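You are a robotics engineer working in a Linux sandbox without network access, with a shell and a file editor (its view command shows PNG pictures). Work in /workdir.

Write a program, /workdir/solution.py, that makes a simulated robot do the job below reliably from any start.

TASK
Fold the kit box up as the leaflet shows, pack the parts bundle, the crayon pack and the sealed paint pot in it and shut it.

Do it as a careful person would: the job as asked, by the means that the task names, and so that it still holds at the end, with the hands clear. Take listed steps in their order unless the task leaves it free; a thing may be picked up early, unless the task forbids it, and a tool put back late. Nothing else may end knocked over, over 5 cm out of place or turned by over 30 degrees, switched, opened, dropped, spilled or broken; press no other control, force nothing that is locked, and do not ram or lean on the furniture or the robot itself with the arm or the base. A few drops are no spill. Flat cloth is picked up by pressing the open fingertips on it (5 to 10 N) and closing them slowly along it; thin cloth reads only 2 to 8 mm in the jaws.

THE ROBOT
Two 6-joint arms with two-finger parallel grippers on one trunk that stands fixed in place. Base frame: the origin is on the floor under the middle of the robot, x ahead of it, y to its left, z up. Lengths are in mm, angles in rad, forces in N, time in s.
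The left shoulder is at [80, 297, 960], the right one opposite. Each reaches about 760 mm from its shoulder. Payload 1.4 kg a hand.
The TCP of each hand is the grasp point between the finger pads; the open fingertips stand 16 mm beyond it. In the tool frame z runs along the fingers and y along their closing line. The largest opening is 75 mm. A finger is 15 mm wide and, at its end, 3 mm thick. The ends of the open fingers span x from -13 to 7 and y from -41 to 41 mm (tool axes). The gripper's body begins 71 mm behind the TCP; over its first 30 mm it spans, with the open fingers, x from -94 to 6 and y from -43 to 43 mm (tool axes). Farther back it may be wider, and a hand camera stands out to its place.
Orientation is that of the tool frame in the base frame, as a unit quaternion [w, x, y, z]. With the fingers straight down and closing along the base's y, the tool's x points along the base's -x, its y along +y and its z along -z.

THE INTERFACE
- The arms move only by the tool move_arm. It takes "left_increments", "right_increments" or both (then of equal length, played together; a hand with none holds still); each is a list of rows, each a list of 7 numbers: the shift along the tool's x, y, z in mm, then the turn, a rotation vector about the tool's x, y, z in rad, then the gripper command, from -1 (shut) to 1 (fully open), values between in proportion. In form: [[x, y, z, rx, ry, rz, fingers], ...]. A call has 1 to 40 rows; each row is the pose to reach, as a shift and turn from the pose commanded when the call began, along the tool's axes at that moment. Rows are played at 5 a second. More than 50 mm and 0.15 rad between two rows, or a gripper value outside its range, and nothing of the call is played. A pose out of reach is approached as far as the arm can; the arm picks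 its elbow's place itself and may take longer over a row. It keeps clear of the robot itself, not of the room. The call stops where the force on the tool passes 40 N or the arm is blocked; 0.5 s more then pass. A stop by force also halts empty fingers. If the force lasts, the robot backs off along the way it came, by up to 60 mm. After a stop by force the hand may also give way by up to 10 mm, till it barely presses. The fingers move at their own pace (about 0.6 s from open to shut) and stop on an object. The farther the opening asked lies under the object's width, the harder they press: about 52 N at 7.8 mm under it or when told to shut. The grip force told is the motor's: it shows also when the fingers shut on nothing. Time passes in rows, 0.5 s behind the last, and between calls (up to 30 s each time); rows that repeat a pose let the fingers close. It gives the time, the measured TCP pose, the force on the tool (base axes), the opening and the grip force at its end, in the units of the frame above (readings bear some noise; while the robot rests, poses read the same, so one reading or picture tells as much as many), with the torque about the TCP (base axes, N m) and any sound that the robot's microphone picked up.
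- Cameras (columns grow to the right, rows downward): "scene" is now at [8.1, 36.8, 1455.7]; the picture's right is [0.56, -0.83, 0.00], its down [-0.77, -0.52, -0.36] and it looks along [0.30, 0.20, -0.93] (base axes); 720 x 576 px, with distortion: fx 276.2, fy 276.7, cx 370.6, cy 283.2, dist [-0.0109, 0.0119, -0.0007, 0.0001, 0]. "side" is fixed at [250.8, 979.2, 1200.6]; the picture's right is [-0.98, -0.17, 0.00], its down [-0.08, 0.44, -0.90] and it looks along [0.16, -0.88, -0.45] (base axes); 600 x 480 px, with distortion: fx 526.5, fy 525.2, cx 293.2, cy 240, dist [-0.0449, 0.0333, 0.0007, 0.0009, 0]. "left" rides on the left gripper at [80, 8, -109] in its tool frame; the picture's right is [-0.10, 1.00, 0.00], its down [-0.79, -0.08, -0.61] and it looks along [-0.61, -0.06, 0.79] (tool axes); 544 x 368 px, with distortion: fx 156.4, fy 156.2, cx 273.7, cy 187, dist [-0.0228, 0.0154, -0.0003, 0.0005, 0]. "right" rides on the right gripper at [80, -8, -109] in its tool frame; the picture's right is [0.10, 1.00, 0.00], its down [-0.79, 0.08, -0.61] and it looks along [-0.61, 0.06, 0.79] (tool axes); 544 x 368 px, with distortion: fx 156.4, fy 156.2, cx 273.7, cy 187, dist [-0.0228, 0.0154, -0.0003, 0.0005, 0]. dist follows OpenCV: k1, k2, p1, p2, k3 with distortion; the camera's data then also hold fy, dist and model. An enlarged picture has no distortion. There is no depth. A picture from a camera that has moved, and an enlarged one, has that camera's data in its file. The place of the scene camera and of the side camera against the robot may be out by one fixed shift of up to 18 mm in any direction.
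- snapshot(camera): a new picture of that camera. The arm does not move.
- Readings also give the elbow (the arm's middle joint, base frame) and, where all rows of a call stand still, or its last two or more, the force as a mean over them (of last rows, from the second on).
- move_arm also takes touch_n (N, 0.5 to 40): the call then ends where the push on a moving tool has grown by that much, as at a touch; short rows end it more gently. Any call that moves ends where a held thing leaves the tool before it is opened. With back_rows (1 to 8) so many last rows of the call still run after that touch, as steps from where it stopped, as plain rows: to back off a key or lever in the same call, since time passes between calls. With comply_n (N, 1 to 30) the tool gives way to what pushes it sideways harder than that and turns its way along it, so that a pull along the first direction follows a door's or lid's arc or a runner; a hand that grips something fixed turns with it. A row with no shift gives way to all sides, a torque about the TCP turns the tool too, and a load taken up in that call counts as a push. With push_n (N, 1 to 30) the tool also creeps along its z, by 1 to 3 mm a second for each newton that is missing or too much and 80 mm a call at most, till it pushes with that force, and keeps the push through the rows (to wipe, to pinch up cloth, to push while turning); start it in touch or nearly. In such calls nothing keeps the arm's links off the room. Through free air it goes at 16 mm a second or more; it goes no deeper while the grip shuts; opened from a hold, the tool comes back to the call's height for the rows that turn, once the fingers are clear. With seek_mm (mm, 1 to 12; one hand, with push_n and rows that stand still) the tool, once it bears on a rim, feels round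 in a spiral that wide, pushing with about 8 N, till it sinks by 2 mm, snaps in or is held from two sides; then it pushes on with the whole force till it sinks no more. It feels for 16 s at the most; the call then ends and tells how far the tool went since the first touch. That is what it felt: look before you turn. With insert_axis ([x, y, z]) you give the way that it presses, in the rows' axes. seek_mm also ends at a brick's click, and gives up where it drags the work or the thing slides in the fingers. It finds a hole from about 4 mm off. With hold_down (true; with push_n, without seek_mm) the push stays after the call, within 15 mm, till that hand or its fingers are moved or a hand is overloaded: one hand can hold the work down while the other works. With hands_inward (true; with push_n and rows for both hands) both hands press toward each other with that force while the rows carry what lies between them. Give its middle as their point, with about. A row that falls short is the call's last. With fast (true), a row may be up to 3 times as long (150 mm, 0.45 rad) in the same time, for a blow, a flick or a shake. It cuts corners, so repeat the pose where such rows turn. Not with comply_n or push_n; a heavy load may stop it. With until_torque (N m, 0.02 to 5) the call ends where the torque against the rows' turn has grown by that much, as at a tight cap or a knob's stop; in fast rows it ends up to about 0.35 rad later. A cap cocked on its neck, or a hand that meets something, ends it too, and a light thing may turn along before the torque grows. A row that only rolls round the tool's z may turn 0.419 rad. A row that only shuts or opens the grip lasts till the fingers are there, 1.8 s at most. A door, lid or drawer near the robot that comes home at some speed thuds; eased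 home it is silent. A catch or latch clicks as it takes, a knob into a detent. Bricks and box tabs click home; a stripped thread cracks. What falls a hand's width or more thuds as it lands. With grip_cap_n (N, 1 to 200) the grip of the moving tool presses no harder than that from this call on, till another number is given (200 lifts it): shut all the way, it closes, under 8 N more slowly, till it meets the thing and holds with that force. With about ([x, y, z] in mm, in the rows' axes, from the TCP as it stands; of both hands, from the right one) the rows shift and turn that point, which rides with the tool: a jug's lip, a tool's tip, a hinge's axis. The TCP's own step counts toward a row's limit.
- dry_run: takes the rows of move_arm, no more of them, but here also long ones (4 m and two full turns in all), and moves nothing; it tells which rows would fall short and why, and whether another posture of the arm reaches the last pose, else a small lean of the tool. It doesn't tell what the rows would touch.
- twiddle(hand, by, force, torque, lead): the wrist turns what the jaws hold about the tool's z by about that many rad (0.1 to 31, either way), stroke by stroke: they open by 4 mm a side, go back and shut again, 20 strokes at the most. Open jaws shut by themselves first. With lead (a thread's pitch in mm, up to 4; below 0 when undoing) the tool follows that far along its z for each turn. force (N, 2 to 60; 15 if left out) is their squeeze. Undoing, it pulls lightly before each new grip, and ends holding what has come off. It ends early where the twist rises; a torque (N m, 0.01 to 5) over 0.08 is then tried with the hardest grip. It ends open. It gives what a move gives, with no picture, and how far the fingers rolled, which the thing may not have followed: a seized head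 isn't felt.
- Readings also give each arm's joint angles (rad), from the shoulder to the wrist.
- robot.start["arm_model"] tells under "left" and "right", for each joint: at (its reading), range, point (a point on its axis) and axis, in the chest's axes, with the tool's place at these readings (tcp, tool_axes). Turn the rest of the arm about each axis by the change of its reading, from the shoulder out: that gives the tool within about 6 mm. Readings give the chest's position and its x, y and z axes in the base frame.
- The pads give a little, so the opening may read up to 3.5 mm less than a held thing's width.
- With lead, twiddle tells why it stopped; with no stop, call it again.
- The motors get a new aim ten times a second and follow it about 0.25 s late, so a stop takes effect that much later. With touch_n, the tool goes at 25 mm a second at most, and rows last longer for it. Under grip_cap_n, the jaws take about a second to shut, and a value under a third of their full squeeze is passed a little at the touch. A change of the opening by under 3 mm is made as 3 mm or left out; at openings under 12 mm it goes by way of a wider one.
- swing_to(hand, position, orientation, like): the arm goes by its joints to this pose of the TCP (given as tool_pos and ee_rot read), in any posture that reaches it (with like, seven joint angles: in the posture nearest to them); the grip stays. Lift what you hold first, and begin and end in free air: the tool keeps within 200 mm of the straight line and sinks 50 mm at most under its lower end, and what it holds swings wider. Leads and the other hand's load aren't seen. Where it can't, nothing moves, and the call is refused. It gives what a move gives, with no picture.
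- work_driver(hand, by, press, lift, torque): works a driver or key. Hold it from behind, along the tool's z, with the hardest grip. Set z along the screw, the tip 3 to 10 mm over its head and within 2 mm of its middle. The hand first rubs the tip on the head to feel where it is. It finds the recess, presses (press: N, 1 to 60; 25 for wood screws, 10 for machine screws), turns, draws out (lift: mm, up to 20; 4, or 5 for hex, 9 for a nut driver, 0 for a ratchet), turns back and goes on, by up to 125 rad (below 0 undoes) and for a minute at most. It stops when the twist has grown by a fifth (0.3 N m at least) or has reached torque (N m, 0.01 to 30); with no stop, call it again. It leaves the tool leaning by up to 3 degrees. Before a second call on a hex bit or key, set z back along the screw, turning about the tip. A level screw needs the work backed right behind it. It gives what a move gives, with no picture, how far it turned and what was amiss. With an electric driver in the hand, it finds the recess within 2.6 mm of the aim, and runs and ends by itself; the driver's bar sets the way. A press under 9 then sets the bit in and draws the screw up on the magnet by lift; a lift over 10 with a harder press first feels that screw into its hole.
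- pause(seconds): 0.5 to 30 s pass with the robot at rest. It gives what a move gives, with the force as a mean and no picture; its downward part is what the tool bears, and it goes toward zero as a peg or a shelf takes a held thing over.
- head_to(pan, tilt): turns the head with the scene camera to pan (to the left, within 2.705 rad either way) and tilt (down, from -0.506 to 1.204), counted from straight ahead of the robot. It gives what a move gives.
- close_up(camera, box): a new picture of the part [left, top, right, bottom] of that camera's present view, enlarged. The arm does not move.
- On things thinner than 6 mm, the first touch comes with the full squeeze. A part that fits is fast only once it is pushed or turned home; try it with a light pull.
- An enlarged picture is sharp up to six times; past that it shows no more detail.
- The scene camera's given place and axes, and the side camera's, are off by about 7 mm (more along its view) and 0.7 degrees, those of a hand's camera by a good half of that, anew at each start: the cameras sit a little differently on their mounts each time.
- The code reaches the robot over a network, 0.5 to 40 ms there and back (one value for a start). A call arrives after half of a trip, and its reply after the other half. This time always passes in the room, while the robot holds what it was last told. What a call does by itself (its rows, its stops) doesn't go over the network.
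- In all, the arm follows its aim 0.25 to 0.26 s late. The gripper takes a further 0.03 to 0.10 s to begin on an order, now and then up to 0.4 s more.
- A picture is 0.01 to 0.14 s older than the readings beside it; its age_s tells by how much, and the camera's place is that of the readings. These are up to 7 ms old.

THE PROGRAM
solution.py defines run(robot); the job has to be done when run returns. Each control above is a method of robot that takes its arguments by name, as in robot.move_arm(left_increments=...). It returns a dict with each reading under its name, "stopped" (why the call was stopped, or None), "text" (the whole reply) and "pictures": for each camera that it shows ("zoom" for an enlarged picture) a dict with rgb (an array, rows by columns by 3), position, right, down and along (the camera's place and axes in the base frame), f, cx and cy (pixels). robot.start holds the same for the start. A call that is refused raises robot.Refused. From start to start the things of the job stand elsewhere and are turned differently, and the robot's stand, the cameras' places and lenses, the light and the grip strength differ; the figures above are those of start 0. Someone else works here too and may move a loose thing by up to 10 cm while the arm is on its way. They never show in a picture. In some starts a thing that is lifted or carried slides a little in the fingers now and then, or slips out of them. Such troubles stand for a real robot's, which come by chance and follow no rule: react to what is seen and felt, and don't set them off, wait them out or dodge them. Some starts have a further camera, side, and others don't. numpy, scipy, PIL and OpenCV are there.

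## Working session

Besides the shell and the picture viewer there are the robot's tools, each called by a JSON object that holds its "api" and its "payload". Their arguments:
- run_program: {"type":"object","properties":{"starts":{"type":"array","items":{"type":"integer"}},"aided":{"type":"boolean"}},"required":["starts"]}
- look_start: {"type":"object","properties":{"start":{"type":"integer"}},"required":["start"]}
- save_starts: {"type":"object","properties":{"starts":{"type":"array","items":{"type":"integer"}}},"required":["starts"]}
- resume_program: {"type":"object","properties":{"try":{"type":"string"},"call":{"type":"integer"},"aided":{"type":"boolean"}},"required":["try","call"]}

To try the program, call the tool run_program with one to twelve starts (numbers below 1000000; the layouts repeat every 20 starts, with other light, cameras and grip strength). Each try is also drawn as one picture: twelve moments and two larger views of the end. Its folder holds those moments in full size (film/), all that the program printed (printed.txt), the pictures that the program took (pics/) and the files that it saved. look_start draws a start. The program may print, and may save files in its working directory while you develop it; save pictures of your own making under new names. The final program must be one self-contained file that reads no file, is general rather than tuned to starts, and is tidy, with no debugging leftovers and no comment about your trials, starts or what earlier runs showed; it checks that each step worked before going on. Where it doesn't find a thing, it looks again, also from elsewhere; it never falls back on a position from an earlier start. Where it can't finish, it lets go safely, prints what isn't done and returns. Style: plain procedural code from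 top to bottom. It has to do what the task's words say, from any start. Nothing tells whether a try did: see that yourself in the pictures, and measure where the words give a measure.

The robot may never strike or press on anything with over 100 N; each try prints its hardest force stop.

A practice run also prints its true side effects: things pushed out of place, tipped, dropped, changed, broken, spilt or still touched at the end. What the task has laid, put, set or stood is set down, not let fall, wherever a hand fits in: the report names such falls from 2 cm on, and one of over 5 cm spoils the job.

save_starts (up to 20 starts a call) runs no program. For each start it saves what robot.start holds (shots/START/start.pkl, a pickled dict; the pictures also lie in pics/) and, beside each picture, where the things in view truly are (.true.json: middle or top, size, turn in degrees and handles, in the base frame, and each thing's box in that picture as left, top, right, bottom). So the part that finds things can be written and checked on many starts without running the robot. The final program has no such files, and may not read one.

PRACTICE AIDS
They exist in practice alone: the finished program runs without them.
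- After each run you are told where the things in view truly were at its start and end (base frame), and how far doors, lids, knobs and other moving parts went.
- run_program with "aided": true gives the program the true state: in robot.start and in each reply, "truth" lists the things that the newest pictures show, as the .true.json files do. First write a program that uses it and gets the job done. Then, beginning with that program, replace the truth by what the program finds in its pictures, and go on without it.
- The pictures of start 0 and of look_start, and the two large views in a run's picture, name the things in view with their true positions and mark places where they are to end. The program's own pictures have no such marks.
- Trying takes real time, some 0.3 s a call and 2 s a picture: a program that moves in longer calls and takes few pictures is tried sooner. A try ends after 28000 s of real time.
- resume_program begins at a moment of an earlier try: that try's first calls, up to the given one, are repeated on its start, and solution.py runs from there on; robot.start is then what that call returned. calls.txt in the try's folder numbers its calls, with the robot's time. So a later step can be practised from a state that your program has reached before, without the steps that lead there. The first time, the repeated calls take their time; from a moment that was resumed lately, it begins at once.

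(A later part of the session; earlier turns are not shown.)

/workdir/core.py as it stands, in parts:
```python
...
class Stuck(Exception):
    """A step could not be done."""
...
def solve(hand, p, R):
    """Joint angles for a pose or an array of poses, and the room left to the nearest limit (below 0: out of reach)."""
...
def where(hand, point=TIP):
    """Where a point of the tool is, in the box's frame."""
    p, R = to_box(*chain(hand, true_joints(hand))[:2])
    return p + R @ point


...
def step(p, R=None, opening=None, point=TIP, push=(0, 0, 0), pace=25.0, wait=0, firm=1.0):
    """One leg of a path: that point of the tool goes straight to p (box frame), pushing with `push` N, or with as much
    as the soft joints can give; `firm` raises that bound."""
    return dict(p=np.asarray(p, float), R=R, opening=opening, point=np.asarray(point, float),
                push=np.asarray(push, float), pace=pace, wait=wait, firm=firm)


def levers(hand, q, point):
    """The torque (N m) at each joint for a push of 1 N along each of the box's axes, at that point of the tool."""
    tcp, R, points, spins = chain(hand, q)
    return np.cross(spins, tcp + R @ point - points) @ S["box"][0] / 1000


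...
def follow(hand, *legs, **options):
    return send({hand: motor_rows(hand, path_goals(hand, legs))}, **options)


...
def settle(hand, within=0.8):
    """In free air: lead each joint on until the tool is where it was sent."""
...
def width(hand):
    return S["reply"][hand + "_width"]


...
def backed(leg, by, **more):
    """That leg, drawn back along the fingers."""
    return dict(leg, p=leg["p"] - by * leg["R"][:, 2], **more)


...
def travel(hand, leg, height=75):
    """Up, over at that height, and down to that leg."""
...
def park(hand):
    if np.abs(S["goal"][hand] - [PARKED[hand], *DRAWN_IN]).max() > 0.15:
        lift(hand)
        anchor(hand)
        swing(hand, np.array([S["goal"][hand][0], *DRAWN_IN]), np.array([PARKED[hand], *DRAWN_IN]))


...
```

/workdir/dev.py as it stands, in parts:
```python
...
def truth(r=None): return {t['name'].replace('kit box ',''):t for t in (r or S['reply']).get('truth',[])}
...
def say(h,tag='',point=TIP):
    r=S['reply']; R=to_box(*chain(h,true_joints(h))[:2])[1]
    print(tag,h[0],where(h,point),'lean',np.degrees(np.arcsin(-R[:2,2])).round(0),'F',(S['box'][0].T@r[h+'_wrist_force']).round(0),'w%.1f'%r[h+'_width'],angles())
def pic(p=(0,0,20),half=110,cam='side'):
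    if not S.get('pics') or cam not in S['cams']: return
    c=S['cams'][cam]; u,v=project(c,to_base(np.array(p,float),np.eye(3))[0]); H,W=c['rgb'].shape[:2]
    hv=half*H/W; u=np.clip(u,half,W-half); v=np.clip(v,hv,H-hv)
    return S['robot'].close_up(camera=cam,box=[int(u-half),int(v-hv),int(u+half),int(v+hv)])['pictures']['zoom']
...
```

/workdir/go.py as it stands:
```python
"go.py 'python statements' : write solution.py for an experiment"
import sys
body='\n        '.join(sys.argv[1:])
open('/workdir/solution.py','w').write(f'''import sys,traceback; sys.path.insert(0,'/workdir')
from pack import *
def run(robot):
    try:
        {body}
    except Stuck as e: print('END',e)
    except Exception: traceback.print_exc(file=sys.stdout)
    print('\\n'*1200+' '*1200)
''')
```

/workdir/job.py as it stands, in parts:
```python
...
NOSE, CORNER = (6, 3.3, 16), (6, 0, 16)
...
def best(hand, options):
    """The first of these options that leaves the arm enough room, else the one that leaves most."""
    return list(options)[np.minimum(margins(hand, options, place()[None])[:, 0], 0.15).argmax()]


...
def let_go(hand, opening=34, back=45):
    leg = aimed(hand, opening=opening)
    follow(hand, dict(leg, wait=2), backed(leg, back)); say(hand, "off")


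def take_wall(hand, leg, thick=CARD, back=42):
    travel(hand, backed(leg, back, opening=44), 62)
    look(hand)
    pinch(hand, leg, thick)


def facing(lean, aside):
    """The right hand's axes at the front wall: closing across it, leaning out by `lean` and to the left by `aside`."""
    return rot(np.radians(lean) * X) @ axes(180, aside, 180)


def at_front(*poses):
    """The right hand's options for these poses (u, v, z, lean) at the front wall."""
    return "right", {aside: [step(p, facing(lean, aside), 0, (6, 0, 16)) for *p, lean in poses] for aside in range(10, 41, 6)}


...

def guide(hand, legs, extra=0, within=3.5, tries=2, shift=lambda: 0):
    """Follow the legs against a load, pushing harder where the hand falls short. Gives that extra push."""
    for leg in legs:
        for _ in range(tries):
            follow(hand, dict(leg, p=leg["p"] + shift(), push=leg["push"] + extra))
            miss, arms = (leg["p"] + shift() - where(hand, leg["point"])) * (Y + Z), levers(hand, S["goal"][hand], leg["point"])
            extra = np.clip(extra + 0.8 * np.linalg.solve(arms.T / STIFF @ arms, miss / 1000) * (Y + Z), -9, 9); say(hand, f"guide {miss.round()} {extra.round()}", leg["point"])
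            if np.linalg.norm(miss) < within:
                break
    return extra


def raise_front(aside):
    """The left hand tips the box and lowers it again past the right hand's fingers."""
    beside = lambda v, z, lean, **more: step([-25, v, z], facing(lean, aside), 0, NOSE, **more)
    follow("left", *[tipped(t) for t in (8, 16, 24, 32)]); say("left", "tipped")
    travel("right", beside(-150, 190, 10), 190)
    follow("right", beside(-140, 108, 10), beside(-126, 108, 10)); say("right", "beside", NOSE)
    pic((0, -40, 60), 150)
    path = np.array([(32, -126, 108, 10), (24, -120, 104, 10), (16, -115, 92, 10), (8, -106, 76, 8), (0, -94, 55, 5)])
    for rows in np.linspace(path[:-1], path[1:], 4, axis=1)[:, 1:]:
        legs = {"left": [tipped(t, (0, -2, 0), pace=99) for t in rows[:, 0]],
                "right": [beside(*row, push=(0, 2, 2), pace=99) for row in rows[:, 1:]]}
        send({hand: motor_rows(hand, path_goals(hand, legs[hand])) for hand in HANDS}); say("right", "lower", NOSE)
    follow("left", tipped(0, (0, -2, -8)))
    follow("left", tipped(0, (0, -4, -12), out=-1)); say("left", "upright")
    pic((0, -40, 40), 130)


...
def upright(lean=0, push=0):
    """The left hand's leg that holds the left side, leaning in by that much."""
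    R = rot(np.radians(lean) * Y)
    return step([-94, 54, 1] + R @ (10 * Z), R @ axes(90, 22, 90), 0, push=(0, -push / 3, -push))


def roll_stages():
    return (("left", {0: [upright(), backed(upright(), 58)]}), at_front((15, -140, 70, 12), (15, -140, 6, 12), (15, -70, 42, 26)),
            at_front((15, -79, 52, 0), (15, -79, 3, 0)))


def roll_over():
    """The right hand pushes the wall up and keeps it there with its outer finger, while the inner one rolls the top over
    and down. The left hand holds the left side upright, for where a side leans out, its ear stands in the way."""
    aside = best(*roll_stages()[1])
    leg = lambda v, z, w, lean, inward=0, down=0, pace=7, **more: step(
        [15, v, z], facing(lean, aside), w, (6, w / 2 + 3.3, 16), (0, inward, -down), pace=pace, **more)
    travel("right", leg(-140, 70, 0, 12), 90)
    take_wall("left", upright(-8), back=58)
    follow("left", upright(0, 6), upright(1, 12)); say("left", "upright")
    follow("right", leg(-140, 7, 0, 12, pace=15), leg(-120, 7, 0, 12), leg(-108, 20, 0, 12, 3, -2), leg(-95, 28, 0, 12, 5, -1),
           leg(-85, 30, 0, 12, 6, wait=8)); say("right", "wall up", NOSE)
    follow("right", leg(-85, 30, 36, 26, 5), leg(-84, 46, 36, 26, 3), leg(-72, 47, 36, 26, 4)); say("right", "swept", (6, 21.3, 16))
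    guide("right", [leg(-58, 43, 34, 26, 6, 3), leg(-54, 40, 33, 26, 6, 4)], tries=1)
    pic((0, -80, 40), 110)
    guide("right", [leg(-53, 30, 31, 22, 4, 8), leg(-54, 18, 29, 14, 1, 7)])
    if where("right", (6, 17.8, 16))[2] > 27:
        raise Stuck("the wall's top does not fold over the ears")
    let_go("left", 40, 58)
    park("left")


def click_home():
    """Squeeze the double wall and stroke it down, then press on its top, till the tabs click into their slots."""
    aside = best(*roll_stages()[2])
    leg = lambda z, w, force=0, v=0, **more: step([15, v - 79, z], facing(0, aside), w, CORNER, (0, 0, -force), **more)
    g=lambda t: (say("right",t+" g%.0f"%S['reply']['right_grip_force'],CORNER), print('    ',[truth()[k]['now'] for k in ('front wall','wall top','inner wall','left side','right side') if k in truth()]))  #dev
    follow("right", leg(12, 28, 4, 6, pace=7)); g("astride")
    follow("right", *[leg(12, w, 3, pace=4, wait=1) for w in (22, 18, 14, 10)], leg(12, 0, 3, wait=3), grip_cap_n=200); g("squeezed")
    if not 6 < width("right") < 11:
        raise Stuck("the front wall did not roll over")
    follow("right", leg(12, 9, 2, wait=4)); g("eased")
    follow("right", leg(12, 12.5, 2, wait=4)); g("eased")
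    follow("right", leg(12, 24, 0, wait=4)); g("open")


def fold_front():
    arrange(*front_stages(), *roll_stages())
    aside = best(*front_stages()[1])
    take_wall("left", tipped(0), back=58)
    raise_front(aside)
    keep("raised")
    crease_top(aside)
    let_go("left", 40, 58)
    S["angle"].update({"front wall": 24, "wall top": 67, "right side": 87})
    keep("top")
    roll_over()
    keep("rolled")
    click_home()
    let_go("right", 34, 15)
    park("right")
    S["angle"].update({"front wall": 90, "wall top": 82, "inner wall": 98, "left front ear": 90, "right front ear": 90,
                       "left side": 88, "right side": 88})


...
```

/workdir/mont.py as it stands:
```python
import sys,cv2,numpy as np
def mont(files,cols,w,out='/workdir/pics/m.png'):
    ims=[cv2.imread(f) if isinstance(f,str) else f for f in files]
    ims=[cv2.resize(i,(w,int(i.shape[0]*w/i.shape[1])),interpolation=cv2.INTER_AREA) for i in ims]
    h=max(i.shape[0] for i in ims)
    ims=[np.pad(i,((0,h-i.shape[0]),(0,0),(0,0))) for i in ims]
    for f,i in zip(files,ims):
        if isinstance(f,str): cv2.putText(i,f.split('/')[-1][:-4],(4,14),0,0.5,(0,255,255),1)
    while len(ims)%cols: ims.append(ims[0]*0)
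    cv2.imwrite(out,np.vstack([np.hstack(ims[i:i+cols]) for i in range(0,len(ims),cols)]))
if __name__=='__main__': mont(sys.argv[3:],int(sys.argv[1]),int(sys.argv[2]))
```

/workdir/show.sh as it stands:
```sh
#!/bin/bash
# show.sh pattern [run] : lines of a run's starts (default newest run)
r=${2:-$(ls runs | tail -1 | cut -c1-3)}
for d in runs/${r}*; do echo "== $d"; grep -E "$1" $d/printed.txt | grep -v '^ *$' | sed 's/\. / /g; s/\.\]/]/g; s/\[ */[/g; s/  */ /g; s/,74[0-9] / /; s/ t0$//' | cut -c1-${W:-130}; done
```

```bash
cd /workdir && sed -n 1,110p see.py; sed -n 296,300p job.py
```

```text
from core import *
told = lambda *a: S.get('told', lambda *a: None)(*a)  #dev

# The kit box in its own frame (u across, v toward the lid), measured flat: each panel's parent, a point
# of its hinge, the heading in which it lies from that hinge, and its outline.
CARD, SIDE = 2.7, 37.2


def mirrored(outline):
    return [(-u, v) for u, v in outline[::-1]]


def both(outline):
    return outline + mirrored(outline)


PANELS = {
    "base": (None, (0, 0), 0, both([(94.3, -81.5), (94.3, 81.5)])),
    "front wall": ("base", (0, -81.5), -90, both([(95.4, -118.7), (95.4, -87), (94.3, -81.5)])),
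    "wall top": ("front wall", (0, -118.7), -90, both([(91, -125.4), (91.4, -118.7)])),
    "inner wall": ("wall top", (0, -125.4), -90,
                   both([(34.3, -160), (36, -162.8), (67.9, -162.8), (69.3, -160), (88.5, -160), (91, -125.4)])),
    "back wall": ("base", (0, 81.5), 90, both([(94.3, 81.5), (94.3, 118.5)])),
    "lid": ("back wall", (0, 118.5), 90, both([(90.3, 118.5), (90.3, 271.8)])),
    "flap": ("lid", (0, 271.8), 90, both([(84.8, 271.8), (73.4, 301.4)])),
}
for name, parent, (u, v), lies, outline in (
        ("side", "base", (94, 0), 0, [(94, -79), (131.2, -79), (131.2, 79), (94, 79)]),
        ("front ear", "side", (113, -78.1), -90, [(97.4, -78.1), (97.4, -125.2), (119, -125.2), (129.4, -105.4), (129.4, -78.1)]),
        ("back ear", "side", (113, 78.1), 90, [(129.4, 78.1), (129.4, 103.1), (119, 123), (97.7, 123), (97.7, 78.1)]),
        ("wing", "lid", (89.4, 195), 0,
         [(89.4, 125.3), (99, 128.9), (109.5, 140.3), (118.9, 157.5), (118.9, 254.5), (89.4, 266.1)])):
    PANELS["right " + name] = (parent.replace("side", "right side"), (u, v), lies, outline)
    PANELS["left " + name] = (parent.replace("side", "left side"), (-u, v), 180 - lies, mirrored(outline))

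CELL = 4
HEAD_DOUBT = (18, 0.012)

# The table's tint, and the tints of all that lies on it against the table's.
BLUE = (-0.145, -0.14, 4.9)
TINTS = {"table": (0, 0), "board": (-0.03, 0.26), "white": (0.165, 0.2), "card": (0.315, 0.44),
         "yellow": (0.22, 0.9), "orange": (0.75, 0.65)}


def tray_pose(tilt, rise=0):
    """Rotation and shift of the tray, tipped back by `tilt`, with the back wall rising by `rise` from the lid (degrees)."""
    R, wall = rot(-np.radians(tilt) * X), rot(-np.radians(rise) * X)
    return R, [0, 118.5, CARD / 2] - 37 * wall @ Y - R @ [0, 81.5, CARD / 2]


def panel_pose(name, angles):
    """Rotation and shift that take a panel from the flat blank to where these hinge angles (degrees) put it."""
    parent, (u, v), lies, _ = PANELS[name]
    if parent is None:
        return tray_pose(angles.get("tilt", 0), max(0, angles.get("tilt", 0) - max(0, angles.get("back wall", 0))))
    R0, t0 = panel_pose(parent, angles)
    R, hinge = rot(np.radians(angles.get(name, 0)) * heading(lies - 90)), np.array([u, v, CARD / 2])
    return R0 @ R, t0 + R0 @ (hinge - R @ hinge)


def project(cam, points):
    d = np.asarray(points, float) - cam["position"]
    depth = np.maximum(d @ cam["along"], 1.0)
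    x, y = d @ cam["right"] / depth, d @ cam["down"] / depth
    k1, k2, p1, p2, k3 = cam.get("dist", np.zeros(5))
    r2 = np.minimum(x * x + y * y, 6.0)
    k = 1 + r2 * (k1 + r2 * (k2 + r2 * k3))
    x, y = x * k + 2 * p1 * x * y + p2 * (r2 + 2 * x * x), y * k + 2 * p2 * x * y + p1 * (r2 + 2 * y * y)
    return np.stack([cam["cx"] + cam["f"] * x, cam["cy"] + cam.get("fy", cam["f"]) * y], axis=-1)


def carried(cam, R, t):
    """The camera's data after the rigid motion x -> R x + t."""
    return dict(cam, position=R @ cam["position"] + t, **{k: R @ cam[k] for k in ("right", "down", "along")})


def hand_picture(hand, box=None):
    """A picture of the hand's camera, with the camera's data in the tool's frame."""
    robot = S["robot"]
    cam = robot.close_up(camera=hand, box=box)["pictures"]["zoom"] if box else robot.snapshot(camera=hand)["pictures"][hand]
    p, R = chain(hand, read_joints(hand))[:2]
    cam = carried(cam, R.T, -R.T @ p)
    return dict(cam, position=S["eye"].get(hand, cam["position"]))


def in_box_frame(hand, cam):
    p, R = to_box(*chain(hand, true_joints(hand))[:2])
    return carried(cam, R, p)


def find_eye(hand):
    """Place the hand's camera against the fingers, from the open fingertips seen over the card."""
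    cam = hand_picture(hand, [194, 122, 354, 230])
    half = S["reply"][hand + "_width"] / 2 + 0.85
    tips, seen = np.array([[5, -half, 16], [5, half, 16]]), []
    along, across = np.meshgrid(np.arange(-18, 16, 0.125), np.arange(-16, 16, 0.125), indexing="ij")
    for tip in tips:
        at = project(cam, tip)
        up = unit(at - project(cam, tip + [0, np.sign(tip[1]) * 1.5, -15])) * cam["f"] / 145
        side = np.array([-up[1], up[0]])
        grid = at + along[..., None] * up + across[..., None] * side
        patch = map_coordinates(cam["rgb"][..., 0].astype(np.float32), [grid[..., 1], grid[..., 0]], order=1)
        patch = cv2.GaussianBlur(patch, (0, 0), 1.5)
        dark = (patch < np.percentile(patch, [3, 70]).mean()).astype(np.uint8)
        count, labels = cv2.connectedComponents(cv2.morphologyEx(dark, cv2.MORPH_OPEN, np.ones((9, 9))))
        finger = labels == 1 + np.argmax(np.bincount(labels[:16].ravel(), minlength=count + 1)[1:])
        top = np.nonzero(finger.any(axis=1))[0].max(initial=12)
        middle = np.nonzero(finger[top - 10:top - 4])[1].mean()
        seen.append(at + along[top, 0] * up + (middle * 0.125 - 16) * side)
    fit = least_squares(lambda d: (project(cam, tips - d) - seen).ravel(), np.zeros(3))
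    if not 0.8 < width("right") < 6:
        raise Stuck("the fingers did not get hold of the front strip")
    shift_box(np.eye(3), (where("right", CORNER) + 82.5 * Y) * Y)
    follow("right", top(70, 18, 0), top(50, 32, 2), top(32, 20, 8), top(15, 0, 12), top(0, -22, 12)); say("right", "laid", CORNER)
    if width("right") < 0.8 or where("right", CORNER)[2] > 10:
```

```bash
cd /workdir && cat solution.py; W=150 ./show.sh '.' 141 | tail -22; sed -n '/^def look/,/^def spot_box/p' see.py | head -70; sed -n '/^def margins/,/^def /p' see.py; sed -n '/^def shift_box/,/^def /p' see.py
```

```text
import sys,traceback; sys.path.insert(0,'/workdir')
from pack import *
def run(robot):
    try:
        import x3; restore(robot,'141/rolled'); d=pickle.load(open(glob.glob('/workdir/runs/141*/look194.pkl')[0],'rb')); S['pics']=True; S['la']={}; S['reply']=robot.start; anchor('right'); anchor('left'); S['opening']={'left':0,'right':0}; say('right','now',NOSE); x3.a()
    except Stuck as e: print('END',e)
    except Exception: traceback.print_exc(file=sys.stdout)
    print('\n'*1200+' '*1200)
== runs/141_start24
[array([[0.2]]), array([[-1 , -0.7, -0.5, -0.2, 0.1, 0.3]]), array([[-0.7, -0.5, -0.2, 0.1, 0.4, 0.6]])]
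off l [91.6 85.6 61.9] lean [-1 22] F [2 -4 -2] w40.2 RS=83 RFE=87
 look194 l [60] [8 6] -0.7 err [-6 11] 
pinch l [-96.2 54.2 11 ] lean [-7 22] F [0 3 1] w2.1 box 407,165 53
upright l [-95.7 53.7 10.9] lean [1 22] F [-2 2 7] w2.1 LS=90 FW=16 box 408,165 53
wall up r [18.9 -40.8 41.6] lean [-40 -16] F [4 -1 -1] w0.0 LFE=83 FW=23 box 408,168 54
swept r [10.7 -43.9 52.4] lean [-38 -24] F [13 -5 -2] w36.0 FW=19 WT=65
guide [0 -45 7] [0 -6 4] r [-2.8 -13.4 35.6] lean [-35 -26] F [10 -4 -3] w32.9 box 408,168 53
guide [0 -8 6] [0 -7 6] r [10.4 -45.6 33.5] lean [-39 -20] F [-5 1 -2] w32.9 
guide [0 -16 17] [0 -3 5] r [-6.1 -37.2 12.5] lean [-35 -19] F [-9 0 3] w30.1 box 408,168 53
guide [0 -10 13] [0 -5 9] r [0 -42.9 17.2] lean [-36 -18] F [-9 2 1] w30.1 
guide [-0 27 -15] [0 -1 3] r [26.9 -81.5 32.8] lean [-44 -6] F [8 -2 -2] w30.1 
guide [0 5 3] [0 -1 4] r [7.4 -59.3 15 ] lean [-39 -9] F [1 0 1] w30.1 
off l [-91.6 78.3 63.5] lean [1 22] F [-1 -0 -4] w40.2 LS=85 LFE=80
KEEP rolled call 209 t 380.1 LS=85 RS=83 LFE=80 RFE=87 FW=19 WT=64 LBE=-10 box 408,168 53
astride g0 r [0.9 -73.6 -2.3] lean [-31 -0] F [-9 0 3] w26.9 box 409,169 54
 [18.6, 63.8, 0.6, 84.9, 82.8]
squeezed g39 r [1.3 -78.2 -1.9] lean [-31 -0] F [-3 2 2] w0.0 
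 [18.6, 63.8, 0.6, 84.9, 82.8]
END the front wall did not roll over
def look(hand, *free, guesses=()):
    """Bring the box's place and these hinges' angles up to date from the hand's camera. Gives the first one's angle,
    for which the fit also starts from the guesses."""
    picture = hand_picture(hand)
    R, t, angles, count = find_box(in_box_frame(hand, picture), S["angle"], free)
    fits = [(R, t, angles, count)]
    for guess in guesses:
        R1, t1, angles, count = fit_box(carried(in_box_frame(hand, picture), R.T, -R.T @ t), {**S["angle"], free[0]: guess}, free)
        fits.append((R @ R1, t + R @ t1, angles, count - 3))
    R, t, angles, count = max(fits, key=lambda fit: fit[3])
    told(hand, picture, free, guesses, fits)  #dev
    if count >= 15:
        shift_box(R, t)
        S["angle"] = angles
    elif free:
        raise Stuck("the box is not to be seen")
    return angles[free[0]] if free else None


def scene_picture(box=None):
    """A picture of the head's camera, with the camera's data in the box's frame."""
    robot = S["robot"]
    cam = robot.close_up(camera="scene", box=box)["pictures"]["zoom"] if box else robot.snapshot(camera="scene")["pictures"]["scene"]
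    return in_scene_frame(cam)


def in_scene_frame(cam):
    RB, tB = S["box"]
    return carried(carried(cam, *S["head error"]), RB.T, -RB.T @ tB)


def spot_box():
def lookup(name, points):
    """A map's values at these points of the base frame."""
    return map_coordinates(S[name], np.moveaxis(cells(points), -1, 0), order=1, mode="nearest")


def fit_arms(looks, box):
    """The joints' offsets and the box's place that explain where the cameras saw the tools."""
    def misses(x):
        RB, rows = rot(Z * x[3]) @ box[0], []
        for hand, q, p, R in looks:
            p1, R1 = chain(hand, q + x[4:].reshape(2, 6)[HANDS.index(hand)])[:2]
            rows += [p1 - box[1] - x[:3] - RB @ p, 150 * rotvec(R1 @ (RB @ R).T)]
        return np.concatenate(rows + [x[:4] / [12, 12, 3, 0.03], x[4:] / np.tile([0.025, 0.03, 0.03, 0.04, 0.04, 0.06], 2)])

    fit = least_squares(misses, np.zeros(16), loss="soft_l1", f_scale=2.0)
    S["box"] = (rot(Z * fit.x[3]) @ box[0], box[1] + fit.x[:3])
    for hand, offset in zip(HANDS, fit.x[4:].reshape(2, 6)):
        S["goal"][hand] = S["goal"][hand] + offset - S["offset"][hand]
        S["offset"][hand] = offset
    return np.abs(fit.fun[:-16]).max()


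def calibrate():
    """Both hands look at the flat blank from several postures, which tells how arms and cameras differ from their readings."""
    S["head error"] = (np.eye(3), np.zeros(3))
    spot_box()
    box, looks, miss = S["box"], [], 0
    views = {"right": (((0, 0, 45), 0, 0, 0), ((-40, 40, 50), -50, 10, 60), ((0, -40, 45), 50, 10, -60)),
             "left": (((0, 0, 45), 0, 0, 0), ((-30, -30, 45), 60, 22, 150), ((40, -30, 45), -60, 22, -90),
                      ((10, 20, 50), -10, 25, 0))}
    for hand in ("right", "left"):
        for p, turn, lean, way in views[hand]:
            back, far = toward_shoulder(hand, p)
            R = rot(np.radians(lean) * heading(back + way + 90)) @ axes(back + turn, np.clip((far - 420) / 4, 0, 35), back)
            leg = step(p + max(0, far - 565) * heading(back), R, 75)
            if hand not in S["eye"] or not any(seen[0] == hand for seen in looks):
                travel(hand, leg)
            elif margins(hand, {0: [leg]}, place()[None]).min() > 0:
def margins(hand, options, places):
    """For each option's legs and each place of the box: the least room to the joints' limits, the robot's shelf and the
    things on the table (rad, or 100 mm)."""
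    (RB, tB), rooms = frames(places), []
    for legs in options.values():
        R = RB[:, None] @ [leg["R"] for leg in legs]
        tips = tB[:, None] + [leg["p"] for leg in legs] @ RB.swapaxes(1, 2)
        p = tips - np.einsum("nmij,mj->nmi", R, [leg["point"] for leg in legs])
        balls = p[:, :, None] + HAND_BALLS[:, :3] @ R.swapaxes(2, 3)
        gap = (np.hypot(*np.maximum(balls[..., ::2] - SHELF, 0).T).T - HAND_BALLS[:, 3]).min(axis=2)
        gap += [2 * leg["push"][2] for leg in legs]
        if "clear" in S:
            gap = np.minimum(gap, lookup("clear", tips) + 0.6 * (tips[..., 2] - TABLE) - 8)
        rooms.append(np.minimum(solve(hand, p, R)[1], gap / 100).min(axis=1))
    return np.array(rooms)
def shift_box(R, t):
    RB, tB = S["box"]
    S["box"] = (RB @ rot(Z * rotvec(R)[2]), tB + RB @ (t * [1, 1, 0]))


def look(hand, *free, guesses=()):
```

```bash
cd /workdir && python3 - <<'E'
import re
s=open('job.py').read()
a=s.index('def guide('); b=s.index('def raise_front(')
s=s[:a]+'''def guide(hand, legs, extra=0, within=3.5, tries=2, shift=lambda: 0, ways=(1, 2)):
    """Follow the legs against a load, pushing harder along these axes where the hand falls short. Gives that extra push."""
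    ways = np.eye(3)[list(ways)]
    for leg in legs:
        for _ in range(tries):
            follow(hand, dict(leg, p=leg["p"] + shift(), push=leg["push"] + extra))
            miss, arms = ways @ (leg["p"] + shift() - where(hand, leg["point"])), levers(hand, S["goal"][hand], leg["point"]) @ ways.T
            extra = np.clip(extra + 0.8 * np.linalg.solve(arms.T / STIFF @ arms, miss / 1000) @ ways, -9, 9); say(hand, f"guide {miss.round()} {extra.round()}", leg["point"])
            if np.linalg.norm(miss) < within:
                break
    return extra


'''+s[b:]
a=s.index('def roll_stages('); b=s.index('def click_home(')
s=s[:a]+'''def roll_stages():
    return (("left", {0: [upright(), backed(upright(), 58)]}), at_front((15, -125, 90, 48), (15, -120, 28, 48), (15, -68, 32, 26)),
            at_front((15, -79, 52, 0), (15, -79, 3, 0)))


def roll_over():
    """The right hand's outer finger pushes the wall up and keeps it there, while the inner one rolls the top over and
    down. The left hand holds the left side upright, for where a side leans out, its ear stands in the way."""
    aside = best(*roll_stages()[1])
    leg = lambda v, z, w, lean, inward=0, down=0, pace=7, **more: step(
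        [15, v, z], facing(lean, aside), w, (6, -w / 2, 16), (0, inward, -down), pace=pace, **more)
    inner = lambda: where("right", (6, width("right") / 2, 16))
    take_wall("left", upright(-8), back=58)
    follow("left", upright(0, 6), upright(1, 12)); say("left", "upright")
    travel("right", leg(-150, 70, 62, 48), 90)
    follow("right", leg(-140, 8, 62, 48, pace=15))
    settle("right", 2); say("right", "before", (6, -31, 16))
    pic((0, -80, 40), 110)
    follow("right", leg(-118, 7, 62, 48), leg(-104, 13, 62, 48, 1), leg(-92, 20, 62, 48, 2), leg(-84, 25, 62, 48, 3, wait=3)); say("right", "wall up", (6, -31, 16))
    pic((0, -80, 40), 110)
    extra = guide("right", [leg(-84, 26, 62, 48, 3.5, wait=2)], ways=[2])
    follow("right", *[dict(row, push=row["push"] + extra) for row in [leg(-84, 26, w, 48, 3.5, pace=5) for w in (54, 46, 38)]]); say("right", f"closed {inner()}", (6, -19, 16))
    pic((0, -80, 40), 110)
    for row in (leg(-84, 26, 35, 36, 3, 1), leg(-84, 25, 32, 26, 3, 3), leg(-84, 19, 31, 19, 3, 5), leg(-84, 11, 30, 14, 3, 5)):
        extra = guide("right", [row], extra, 4, 3, ways=[2]); print("     inner", inner())  #dev
    pic((0, -80, 40), 110)
    if inner()[2] > 27:
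        raise Stuck("the wall's top does not fold over the ears")
    let_go("left", 40, 58)
    park("left")


'''+s[b:]
open('job.py','w').write(s)
E
python3 go.py "restore(robot,'138/top'); S['pics']=True; S['la']={}; import job as J; print([margins(*st,place()[None]).round(1).ravel() for st in J.roll_stages()]); let_go('left',40,58); S['angle'].update({'front wall': 24, 'wall top': 67, 'right side': 87}); J.roll_over(); keep('rolled'); J.click_home()"
```

```text
(no output)
```

{"api": "resume_program", "payload": {"try": "138_start24", "call": 185, "aided": true}}

```text
start 24: the program ran to its end; ended at 352 s after 9 calls; force stops 0; side effects: kit box left side is still touched; picture: runs/143_start24/film.png
truly, at the start (base frame, mm): kit box middle [431.0, 137.0, 741.0], turned 54.0 degrees; parts bundle middle [594.0, -34.0, 755.0], turned 146.0 degrees; kit box inside top [430.0, 138.0, 743.0], turned 54.0 degrees; crayon pack middle [639.0, 33.0, 755.0], turned 146.0 degrees; sealed paint pot middle [684.0, 99.0, 759.0], turned 146.0 degrees; kit box left front ear middle [446.0, -13.0, 741.0], turned to 0.0 degrees (shut 90.0, open 0.0); kit box left side middle [365.0, 46.0, 741.0], turned to 0.0 degrees (shut 90.0, open 0.0); kit box back wall middle [350.0, 196.0, 741.0], turned to -0.0 degrees (shut 90.0, open 0.0); kit box lid middle [274.0, 253.0, 741.0], turned to 0.0 degrees (shut 90.0, open 0.0); kit box right back ear middle [418.0, 286.0, 741.0], turned to 0.0 degrees (shut 90.0, open 0.0); kit box right lid wing middle [333.0, 337.0, 741.0], turned to 0.0 degrees (shut 90.0, open 0.0); kit box left lid wing middle [211.0, 171.0, 741.0], turned to 0.0 degrees (shut 90.0, open 0.0); kit box left back ear middle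 [285.0, 105.0, 741.0], turned to 0.0 degrees (shut 90.0, open 0.0); kit box lid flap middle [201.0, 306.0, 741.0], turned to 0.0 degrees (shut 90.0, open 0.0); kit box right side middle [498.0, 228.0, 741.0], turned to 0.0 degrees (shut 90.0, open 0.0); kit box front wall middle [512.0, 78.0, 741.0], turned to -0.0 degrees (shut 90.0, open 0.0)
truly, at the end (base frame, mm): kit box middle [409.0, 166.0, 742.0], turned 53.0 degrees; parts bundle middle [596.0, -34.0, 755.0], turned 145.0 degrees; kit box inside top [408.0, 167.0, 743.0], turned 53.0 degrees; crayon pack middle [641.0, 32.0, 755.0], turned 146.0 degrees; sealed paint pot middle [686.0, 98.0, 759.0], turned 146.0 degrees; kit box left back ear middle [271.0, 149.0, 760.0], turned to -9.5 degrees (shut 90.0, open 0.0); kit box left side middle [352.0, 91.0, 760.0], turned to 89.7 degrees (shut 90.0, open 0.0); kit box left front ear middle [431.0, 59.0, 760.0], turned to 79.4 degrees (shut 90.0, open 0.0); kit box inner wall middle [503.0, 95.0, 778.0], turned to 1.5 degrees (shut 90.0, open 0.0); kit box wall top middle [502.0, 96.0, 757.0], turned to 67.3 degrees (shut 90.0, open 0.0); kit box front wall middle [488.0, 106.0, 748.0], turned to 18.2 degrees (shut 90.0, open 0.0); kit box back wall middle [329.0, 227.0, 741.0], turned to 0.2 degrees (shut 90.0, open 0.0); kit box left lid wing middle [189.0, 204.0, 742.0], turned to 0.2 degrees (shut 90.0, open 0.0); kit box right front ear middle [517.0, 177.0, 763.0], turned to 87.2 degrees (shut 90.0, open 0.0); kit box lid middle [253.0, 284.0, 742.0], turned to -0.0 degrees (shut 90.0, open 0.0); kit box right side middle [467.0, 243.0, 760.0], turned to 82.8 degrees (shut 90.0, open 0.0)
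truly, parts that move: kit box left front ear turns from 90 (shut) to 0 (open) degrees: 0 at the start, 0 to 79.8 on the way, 79.4 at the end; kit box left side turns from 90 (shut) to 0 (open) degrees: 0 at the start, 0 to 89.7 on the way, 89.7 at the end; kit box back wall turns from 90 (shut) to 0 (open) degrees: -0 at the start, -0 to 0.3 on the way, 0.2 at the end; kit box lid turns from 90 (shut) to 0 (open) degrees: 0 at the start, -0.1 to 0 on the way, -0 at the end; kit box right back ear turns from 90 (shut) to 0 (open) degrees: 0 at the start, -2.8 to 0 on the way, -2.8 at the end; kit box right lid wing turns from 90 (shut) to 0 (open) degrees: 0 at the start, 0 to 0.8 on the way, 0.8 at the end; kit box left lid wing turns from 90 (shut) to 0 (open) degrees: 0 at the start, 0 to 0.2 on the way, 0.2 at the end; kit box left back ear turns from 90 (shut) to 0 (open) degrees: 0 at the start, -9.5 to 0 on the way, -9.5 at the end
row 1 (row 1: the arm would meet the other arm; short by 24.0 mm and 0.017 rad)']
END out of reach
```

```bash
cd /workdir && W=150 ./show.sh '.' | tail -32; d=$(ls -d runs/* | tail -1); python3 mont.py 2 450 $(ls $d/pics/*zoom.png | tail -4)
```

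```text
== runs/143_start24
[array([0.2]), array([-1.4, -1.2, -0.9, -0.6, -0.3, 0.1]), array([-0.7, -0.5, -0.2, 0.1, 0.4, 0.6])]
off l [91.6 85.6 61.9] lean [-1 22] F [2 -4 -2] w40.2 LS=80 RS=83 LFE=80 RFE=87 FW=23 WT=67 RBE=-3
 look190 l [55] [8 5] -0.7 err [-6 10] 
pinch l [-94.4 51.9 9.6] lean [-7 22] F [-1 0 2] w2.1 LBE=-10 box 409,167 53
upright l [-94.4 51.5 9.7] lean [1 22] F [-1 0 5] w2.1 LS=90 FW=18 box 409,166 53
 ! None ['an: row 1 (row 1: the arm would meet the other arm; short by 24.0 mm and 0.017 rad)']
END out of reachls: cannot access 'runs/143_start24/pics/*zoom.png': No such file or directory
Traceback (most recent call last):
  File "/workdir/mont.py", line 11, in <module>
    if __name__=='__main__': mont(sys.argv[3:],int(sys.argv[1]),int(sys.argv[2]))
                             ~~~~^^^^^^^^^^^^^^^^^^^^^^^^^^^^^^^^^^^^^^^^^^^^^^^^
  File "/workdir/mont.py", line 5, in mont
    h=max(i.shape[0] for i in ims)
ValueError: max() iterable argument is empty
```

```bash
cd /workdir && python3 - <<'E'
s=open('job.py').read()
s=s.replace('''    take_wall("left", upright(-8), back=58)
    follow("left", upright(0, 6), upright(1, 12)); say("left", "upright")
    travel("right", leg(-150, 70, 62, 48), 90)
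''','''    travel("right", leg(-150, 70, 62, 48), 90)
    take_wall("left", upright(-8), back=58)
    follow("left", upright(0, 6), upright(1, 12)); say("left", "upright")
''')
open('job.py','w').write(s)
E
```

```text
(no output)
```

{"api": "resume_program", "payload": {"try": "138_start24", "call": 185, "aided": true}}

```text
start 24: the program ran to its end; ended at 387 s after 31 calls; force stops 0; side effects: kit box front is still touched; kit box inner is still touched; picture: runs/144_start24/film.png
truly, at the start (base frame, mm): kit box middle [431.0, 137.0, 741.0], turned 54.0 degrees; parts bundle middle [594.0, -34.0, 755.0], turned 146.0 degrees; kit box inside top [430.0, 138.0, 743.0], turned 54.0 degrees; crayon pack middle [639.0, 33.0, 755.0], turned 146.0 degrees; sealed paint pot middle [684.0, 99.0, 759.0], turned 146.0 degrees; kit box left front ear middle [446.0, -13.0, 741.0], turned to 0.0 degrees (shut 90.0, open 0.0); kit box left side middle [365.0, 46.0, 741.0], turned to 0.0 degrees (shut 90.0, open 0.0); kit box back wall middle [350.0, 196.0, 741.0], turned to -0.0 degrees (shut 90.0, open 0.0); kit box lid middle [274.0, 253.0, 741.0], turned to 0.0 degrees (shut 90.0, open 0.0); kit box right back ear middle [418.0, 286.0, 741.0], turned to 0.0 degrees (shut 90.0, open 0.0); kit box right lid wing middle [333.0, 337.0, 741.0], turned to 0.0 degrees (shut 90.0, open 0.0); kit box left lid wing middle [211.0, 171.0, 741.0], turned to 0.0 degrees (shut 90.0, open 0.0); kit box left back ear middle [285.0, 105.0, 741.0], turned to 0.0 degrees (shut 90.0, open 0.0); kit box lid flap middle [201.0, 306.0, 741.0], turned to 0.0 degrees (shut 90.0, open 0.0); kit box right side middle [498.0, 228.0, 741.0], turned to 0.0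 degrees (shut 90.0, open 0.0); kit box front wall middle [512.0, 78.0, 741.0], turned to -0.0 degrees (shut 90.0, open 0.0)
truly, at the end (base frame, mm): kit box middle [399.0, 177.0, 741.0], turned 55.0 degrees; parts bundle middle [596.0, -34.0, 755.0], turned 145.0 degrees; kit box inside top [397.0, 178.0, 743.0], turned 55.0 degrees; crayon pack middle [641.0, 32.0, 755.0], turned 146.0 degrees; sealed paint pot middle [686.0, 98.0, 759.0], turned 146.0 degrees; kit box wall top middle [462.0, 132.0, 778.0], turned to 98.7 degrees (shut 90.0, open 0.0); kit box front wall middle [465.0, 130.0, 760.0], turned to 90.4 degrees (shut 90.0, open 0.0); kit box inner wall middle [453.0, 139.0, 761.0], turned to 53.7 degrees (shut 90.0, open 0.0); kit box right front ear middle [503.0, 190.0, 759.0], turned to 92.1 degrees (shut 90.0, open 0.0); kit box left front ear middle [422.0, 73.0, 760.0], turned to 89.7 degrees (shut 90.0, open 0.0); kit box right side middle [453.0, 253.0, 760.0], turned to 92.0 degrees (shut 90.0, open 0.0); kit box left side middle [344.0, 100.0, 760.0], turned to 90.2 degrees (shut 90.0, open 0.0); kit box back wall middle [317.0, 235.0, 741.0], turned to 0.0 degrees (shut 90.0, open 0.0); kit box right back ear middle [372.0, 311.0, 760.0], turned to -2.8 degrees (shut 90.0, open 0.0); kit box left back ear middle [261.0, 155.0, 760.0], turned to -9.5 degrees (shut 90.0, open 0.0); goods board middle [642.0, 31.0, 743.0], turned 145.0 degrees
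truly, parts that move: kit box left front ear turns from 90 (shut) to 0 (open) degrees: 0 at the start, 0 to 90 on the way, 89.7 at the end; kit box left side turns from 90 (shut) to 0 (open) degrees: 0 at the start, 0 to 91 on the way, 90.2 at the end; kit box back wall turns from 90 (shut) to 0 (open) degrees: -0 at the start, -0 to 0.5 on the way, 0 at the end; kit box lid turns from 90 (shut) to 0 (open) degrees: 0 at the start, -0.1 to 0 on the way, -0 at the end; kit box right back ear turns from 90 (shut) to 0 (open) degrees: 0 at the start, -2.8 to 0 on the way, -2.8 at the end; kit box right lid wing turns from 90 (shut) to 0 (open) degrees: 0 at the start, 0 to 0.8 on the way, 0.8 at the end; kit box left lid wing turns from 90 (shut) to 0 (open) degrees: 0 at the start, 0 to 0.5 on the way, 0.5 at the end; kit box left back ear turns from 90 (shut) to 0 (open) degrees: 0 at the start, -9.5 to 0 on the way, -9.5 at the end
=54 box 399,177,741 55 t0
     [90.4, 98.7, 53.7, 90.2, 92.0]
END the front wall did not roll over
```

```bash
cd /workdir && W=150 ./show.sh '.' | tail -32; d=$(ls -d runs/* | tail -1); python3 mont.py 2 450 $(ls $d/pics/*zoom.png | tail -4)
```

```text
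== runs/144_start24
[array([0.2]), array([-1.4, -1.2, -0.9, -0.6, -0.3, 0.1]), array([-0.7, -0.5, -0.2, 0.1, 0.4, 0.6])]
off l [92.9 82.6 63.9] lean [-1 22] F [1 -2 -2] w40.2 LS=80 RS=83 LFE=80 RFE=87 FW=23 WT=67 RBE=-3
 look194 l [55] [9 6] -0.7 err [-6 10] 
pinch l [-95.5 52.5 10.4] lean [-8 22] F [-0 1 2] w2.1 LBE=-10 box 409,167 53
upright l [-95 52.3 10.7] lean [1 22] F [-1 0 7] w2.1 LS=90 FW=16 box 409,166 53
before r [14.4 -139.5 7 ] lean [-40 -35] F [-10 4 2] w61.6 
wall up r [20.5 -98.5 24.1] lean [-42 -32] F [7 -8 -2] w61.9 LFE=88 FW=64 box 408,171 54
guide [-1] [0 0 -0] r [19 -96.5 26.9] lean [-42 -32] F [1 -4 -3] w61.9 FW=68 box 408,171 54 t1
closed [19.1 -63.4 53.9] r [19.1 -89.6 26.3] lean [-41 -33] F [-7 0 1] w38.1 FW=81 box 408,172 55 t1
guide [-1] [0 0 -0] r [18.1 -88 27.4] lean [-41 -26] F [10 -6 -3] w35.3 LFE=89 RFE=96 FW=87 WT=72 IW=2 box 408,171 54
 inner [18.1 -59.2 47.6]
guide [-2] [0 0 -0] r [17.9 -85.9 26.6] lean [-41 -19] F [8 -6 1] w32.5 RS=86 RFE=101 FW=91 WT=80 box 408,171 54
 inner [17.9 -56.9 40.6]
guide [-3] [0 0 -1] r [17.5 -85.5 22 ] lean [-41 -14] F [-0 -4 2] w30.4 RS=91 WT=94 IW=6
 inner [17.6 -56.4 31.9]
guide [-9] [0 0 -2] r [18.1 -84.5 19.6] lean [-41 -11] F [6 -5 4] w30.4 RFE=99 WT=97 IW=10
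guide [-8] [0 0 -3] r [17.7 -84 18.8] lean [-41 -11] F [7 -6 6] w30.4 
guide [-8] [0 0 -3] r [17.8 -84.1 18.9] lean [-41 -11] F [7 -6 6] w30.4 
 inner [17.8 -54.9 26.6]
off l [-93.3 77.7 61.4] lean [1 21] F [-1 0 -4] w40.2 
KEEP rolled call 214 t 381.3 LS=90 RS=92 LFE=90 RFE=97 FW=91 WT=98 IW=10 LBE=-10 box 406,172 54
astride g1 r [16.3 -65 21.8] lean [-34 -1] F [-14 1 8] w27.6 RFE=96 WT=98 IW=16 box 399,175 55
 [90.7, 98.5, 16.1, 90.2, 92.1]
squeezed g44 r [18.5 -73.6 23 ] lean [-34 -2] F [-5 1 7] w12.2 RFE=92 IW=54 box 399,177 55
 [90.4, 98.7, 53.7, 90.2, 92.0]
END the front wall did not roll over
```

View /workdir/pics/m.png

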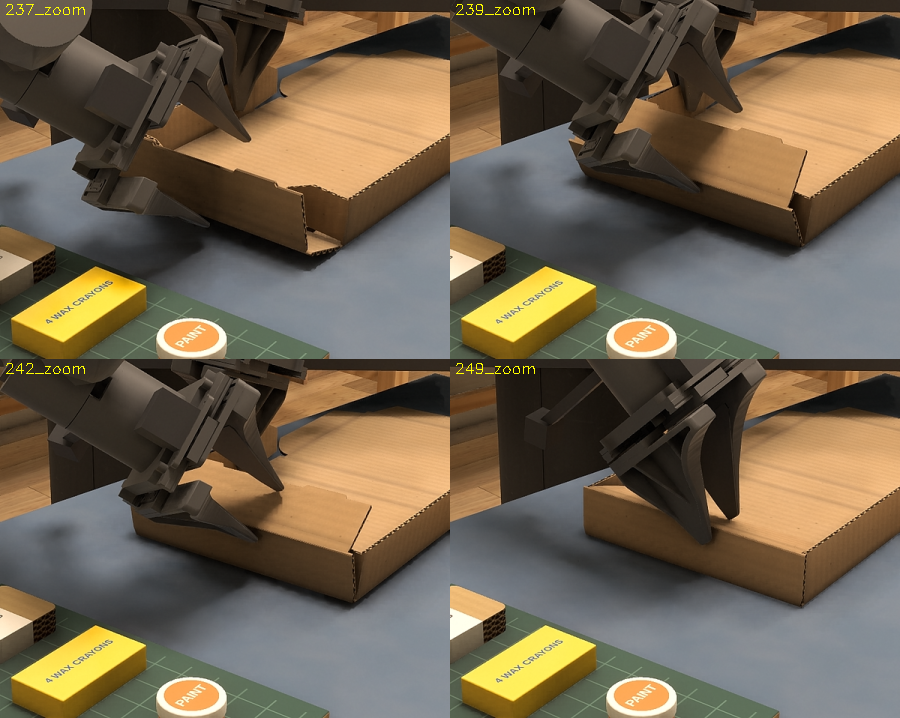

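```bash
cd /workdir && python3 - <<'E'
s=open('job.py').read()
a=s.index('    for row in (leg(-84, 26, 35'); b=s.index('    pic((0, -80, 40), 110)\n    if inner()')
s=s[:a]+'''    for row in ((24, 37, 38, 3, 1), (20, 35, 30, 3, 4), (14, 33, 24, 3, 8), (10, 31, 18, 2, 12), (8, 26, 14, 1, 12)):
        follow("right", leg(-84, *row, pace=5, wait=2)); say("right", f"roll {inner()}", (6, -row[1] / 2, 16))
'''+s[b:]
a=s.index('def click_home('); b=s.index('def fold_front(')
s=s[:a]+'''def click_home():
    """Squeeze the double wall and stroke it down, then press on its top, till the tabs click into their slots."""
    aside = best(*roll_stages()[2])
    leg = lambda z, w, lean, force=0, v=0, **more: step([15, v - 79, z], facing(lean, aside), w, CORNER, (0, 0, -force), **more)
    g=lambda t: (say("right",t+" g%.0f"%S['reply']['right_grip_force'],CORNER), print('    ',[truth()[k]['now'] for k in ('front wall','wall top','inner wall','left side','right side') if k in truth()]))  #dev
    follow("right", leg(12, 24, 0, 5, 7, pace=7)); g("astride")
    follow("right", leg(12, 22, -10, 5, 3, pace=7)); g("leaned")
    for w in (19, 16, 13, 10, 7, 0):
        follow("right", leg(12, w, -10, 5, pace=4, wait=2)); g(f"w{w}")
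    follow("right", leg(12, 24, 0, wait=4)); g("open")


'''+s[b:]
open('job.py','w').write(s)
E
```

```text
(no output)
```

{"api": "resume_program", "payload": {"try": "138_start24", "call": 185, "aided": true}}

```text
start 24: the program ran to its end; ended at 403 s after 44 calls; force stops 0; side effects: kit box front is still touched; kit box inner is still touched; picture: runs/145_start24/film.png
truly, at the start (base frame, mm): kit box middle [431.0, 137.0, 741.0], turned 54.0 degrees; parts bundle middle [594.0, -34.0, 755.0], turned 146.0 degrees; kit box inside top [430.0, 138.0, 743.0], turned 54.0 degrees; crayon pack middle [639.0, 33.0, 755.0], turned 146.0 degrees; sealed paint pot middle [684.0, 99.0, 759.0], turned 146.0 degrees; kit box left front ear middle [446.0, -13.0, 741.0], turned to 0.0 degrees (shut 90.0, open 0.0); kit box left side middle [365.0, 46.0, 741.0], turned to 0.0 degrees (shut 90.0, open 0.0); kit box back wall middle [350.0, 196.0, 741.0], turned to -0.0 degrees (shut 90.0, open 0.0); kit box lid middle [274.0, 253.0, 741.0], turned to 0.0 degrees (shut 90.0, open 0.0); kit box right back ear middle [418.0, 286.0, 741.0], turned to 0.0 degrees (shut 90.0, open 0.0); kit box right lid wing middle [333.0, 337.0, 741.0], turned to 0.0 degrees (shut 90.0, open 0.0); kit box left lid wing middle [211.0, 171.0, 741.0], turned to 0.0 degrees (shut 90.0, open 0.0); kit box left back ear middle [285.0, 105.0, 741.0], turned to 0.0 degrees (shut 90.0, open 0.0); kit box lid flap middle [201.0, 306.0, 741.0], turned to 0.0 degrees (shut 90.0, open 0.0); kit box right side middle [498.0, 228.0, 741.0], turned to 0.0 degrees (shut 90.0, open 0.0); kit box front wall middle [512.0, 78.0, 741.0], turned to -0.0 degrees (shut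 90.0, open 0.0)
truly, at the end (base frame, mm): kit box middle [406.0, 179.0, 741.0], turned 53.0 degrees; parts bundle middle [596.0, -34.0, 755.0], turned 145.0 degrees; kit box inside top [405.0, 180.0, 743.0], turned 53.0 degrees; crayon pack middle [641.0, 32.0, 755.0], turned 146.0 degrees; sealed paint pot middle [686.0, 98.0, 759.0], turned 146.0 degrees; kit box wall top middle [471.0, 131.0, 780.0], turned to 73.3 degrees (shut 90.0, open 0.0); kit box inner wall middle [459.0, 139.0, 766.0], turned to 74.2 degrees (shut 90.0, open 0.0); kit box front wall middle [472.0, 130.0, 760.0], turned to 86.3 degrees (shut 90.0, open 0.0); kit box right front ear middle [512.0, 190.0, 761.0], turned to 89.1 degrees (shut 90.0, open 0.0); kit box left front ear middle [426.0, 75.0, 761.0], turned to 89.1 degrees (shut 90.0, open 0.0); kit box right side middle [463.0, 255.0, 760.0], turned to 87.6 degrees (shut 90.0, open 0.0); kit box left side middle [349.0, 104.0, 760.0], turned to 87.6 degrees (shut 90.0, open 0.0); kit box back wall middle [326.0, 240.0, 741.0], turned to 0.0 degrees (shut 90.0, open 0.0); kit box right back ear middle [384.0, 316.0, 760.0], turned to -2.7 degrees (shut 90.0, open 0.0); kit box left back ear middle [268.0, 160.0, 760.0], turned to -9.4 degrees (shut 90.0, open 0.0); goods board middle [642.0, 31.0, 743.0], turned 145.0 degrees
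truly, parts that move: kit box left front ear turns from 90 (shut) to 0 (open) degrees: 0 at the start, 0 to 93.5 on the way, 89.1 at the end; kit box left side turns from 90 (shut) to 0 (open) degrees: 0 at the start, 0 to 91.4 on the way, 87.6 at the end; kit box back wall turns from 90 (shut) to 0 (open) degrees: -0 at the start, -0 to 0.9 on the way, 0 at the end; kit box lid turns from 90 (shut) to 0 (open) degrees: 0 at the start, -0.1 to 0 on the way, -0.1 at the end; kit box right back ear turns from 90 (shut) to 0 (open) degrees: 0 at the start, -2.8 to 0 on the way, -2.7 at the end; kit box right lid wing turns from 90 (shut) to 0 (open) degrees: 0 at the start, 0 to 0.8 on the way, 0.8 at the end; kit box left lid wing turns from 90 (shut) to 0 (open) degrees: 0 at the start, 0 to 0.4 on the way, 0.4 at the end; kit box left back ear turns from 90 (shut) to 0 (open) degrees: 0 at the start, -9.5 to 0 on the way, -9.4 at the end
.8 LS=88 LFE=89 RFE=89 FW=86 WT=73 IW=74 box 406,179,741 53 t0
     [86.3, 73.3, 74.2, 87.6, 87.6]
```

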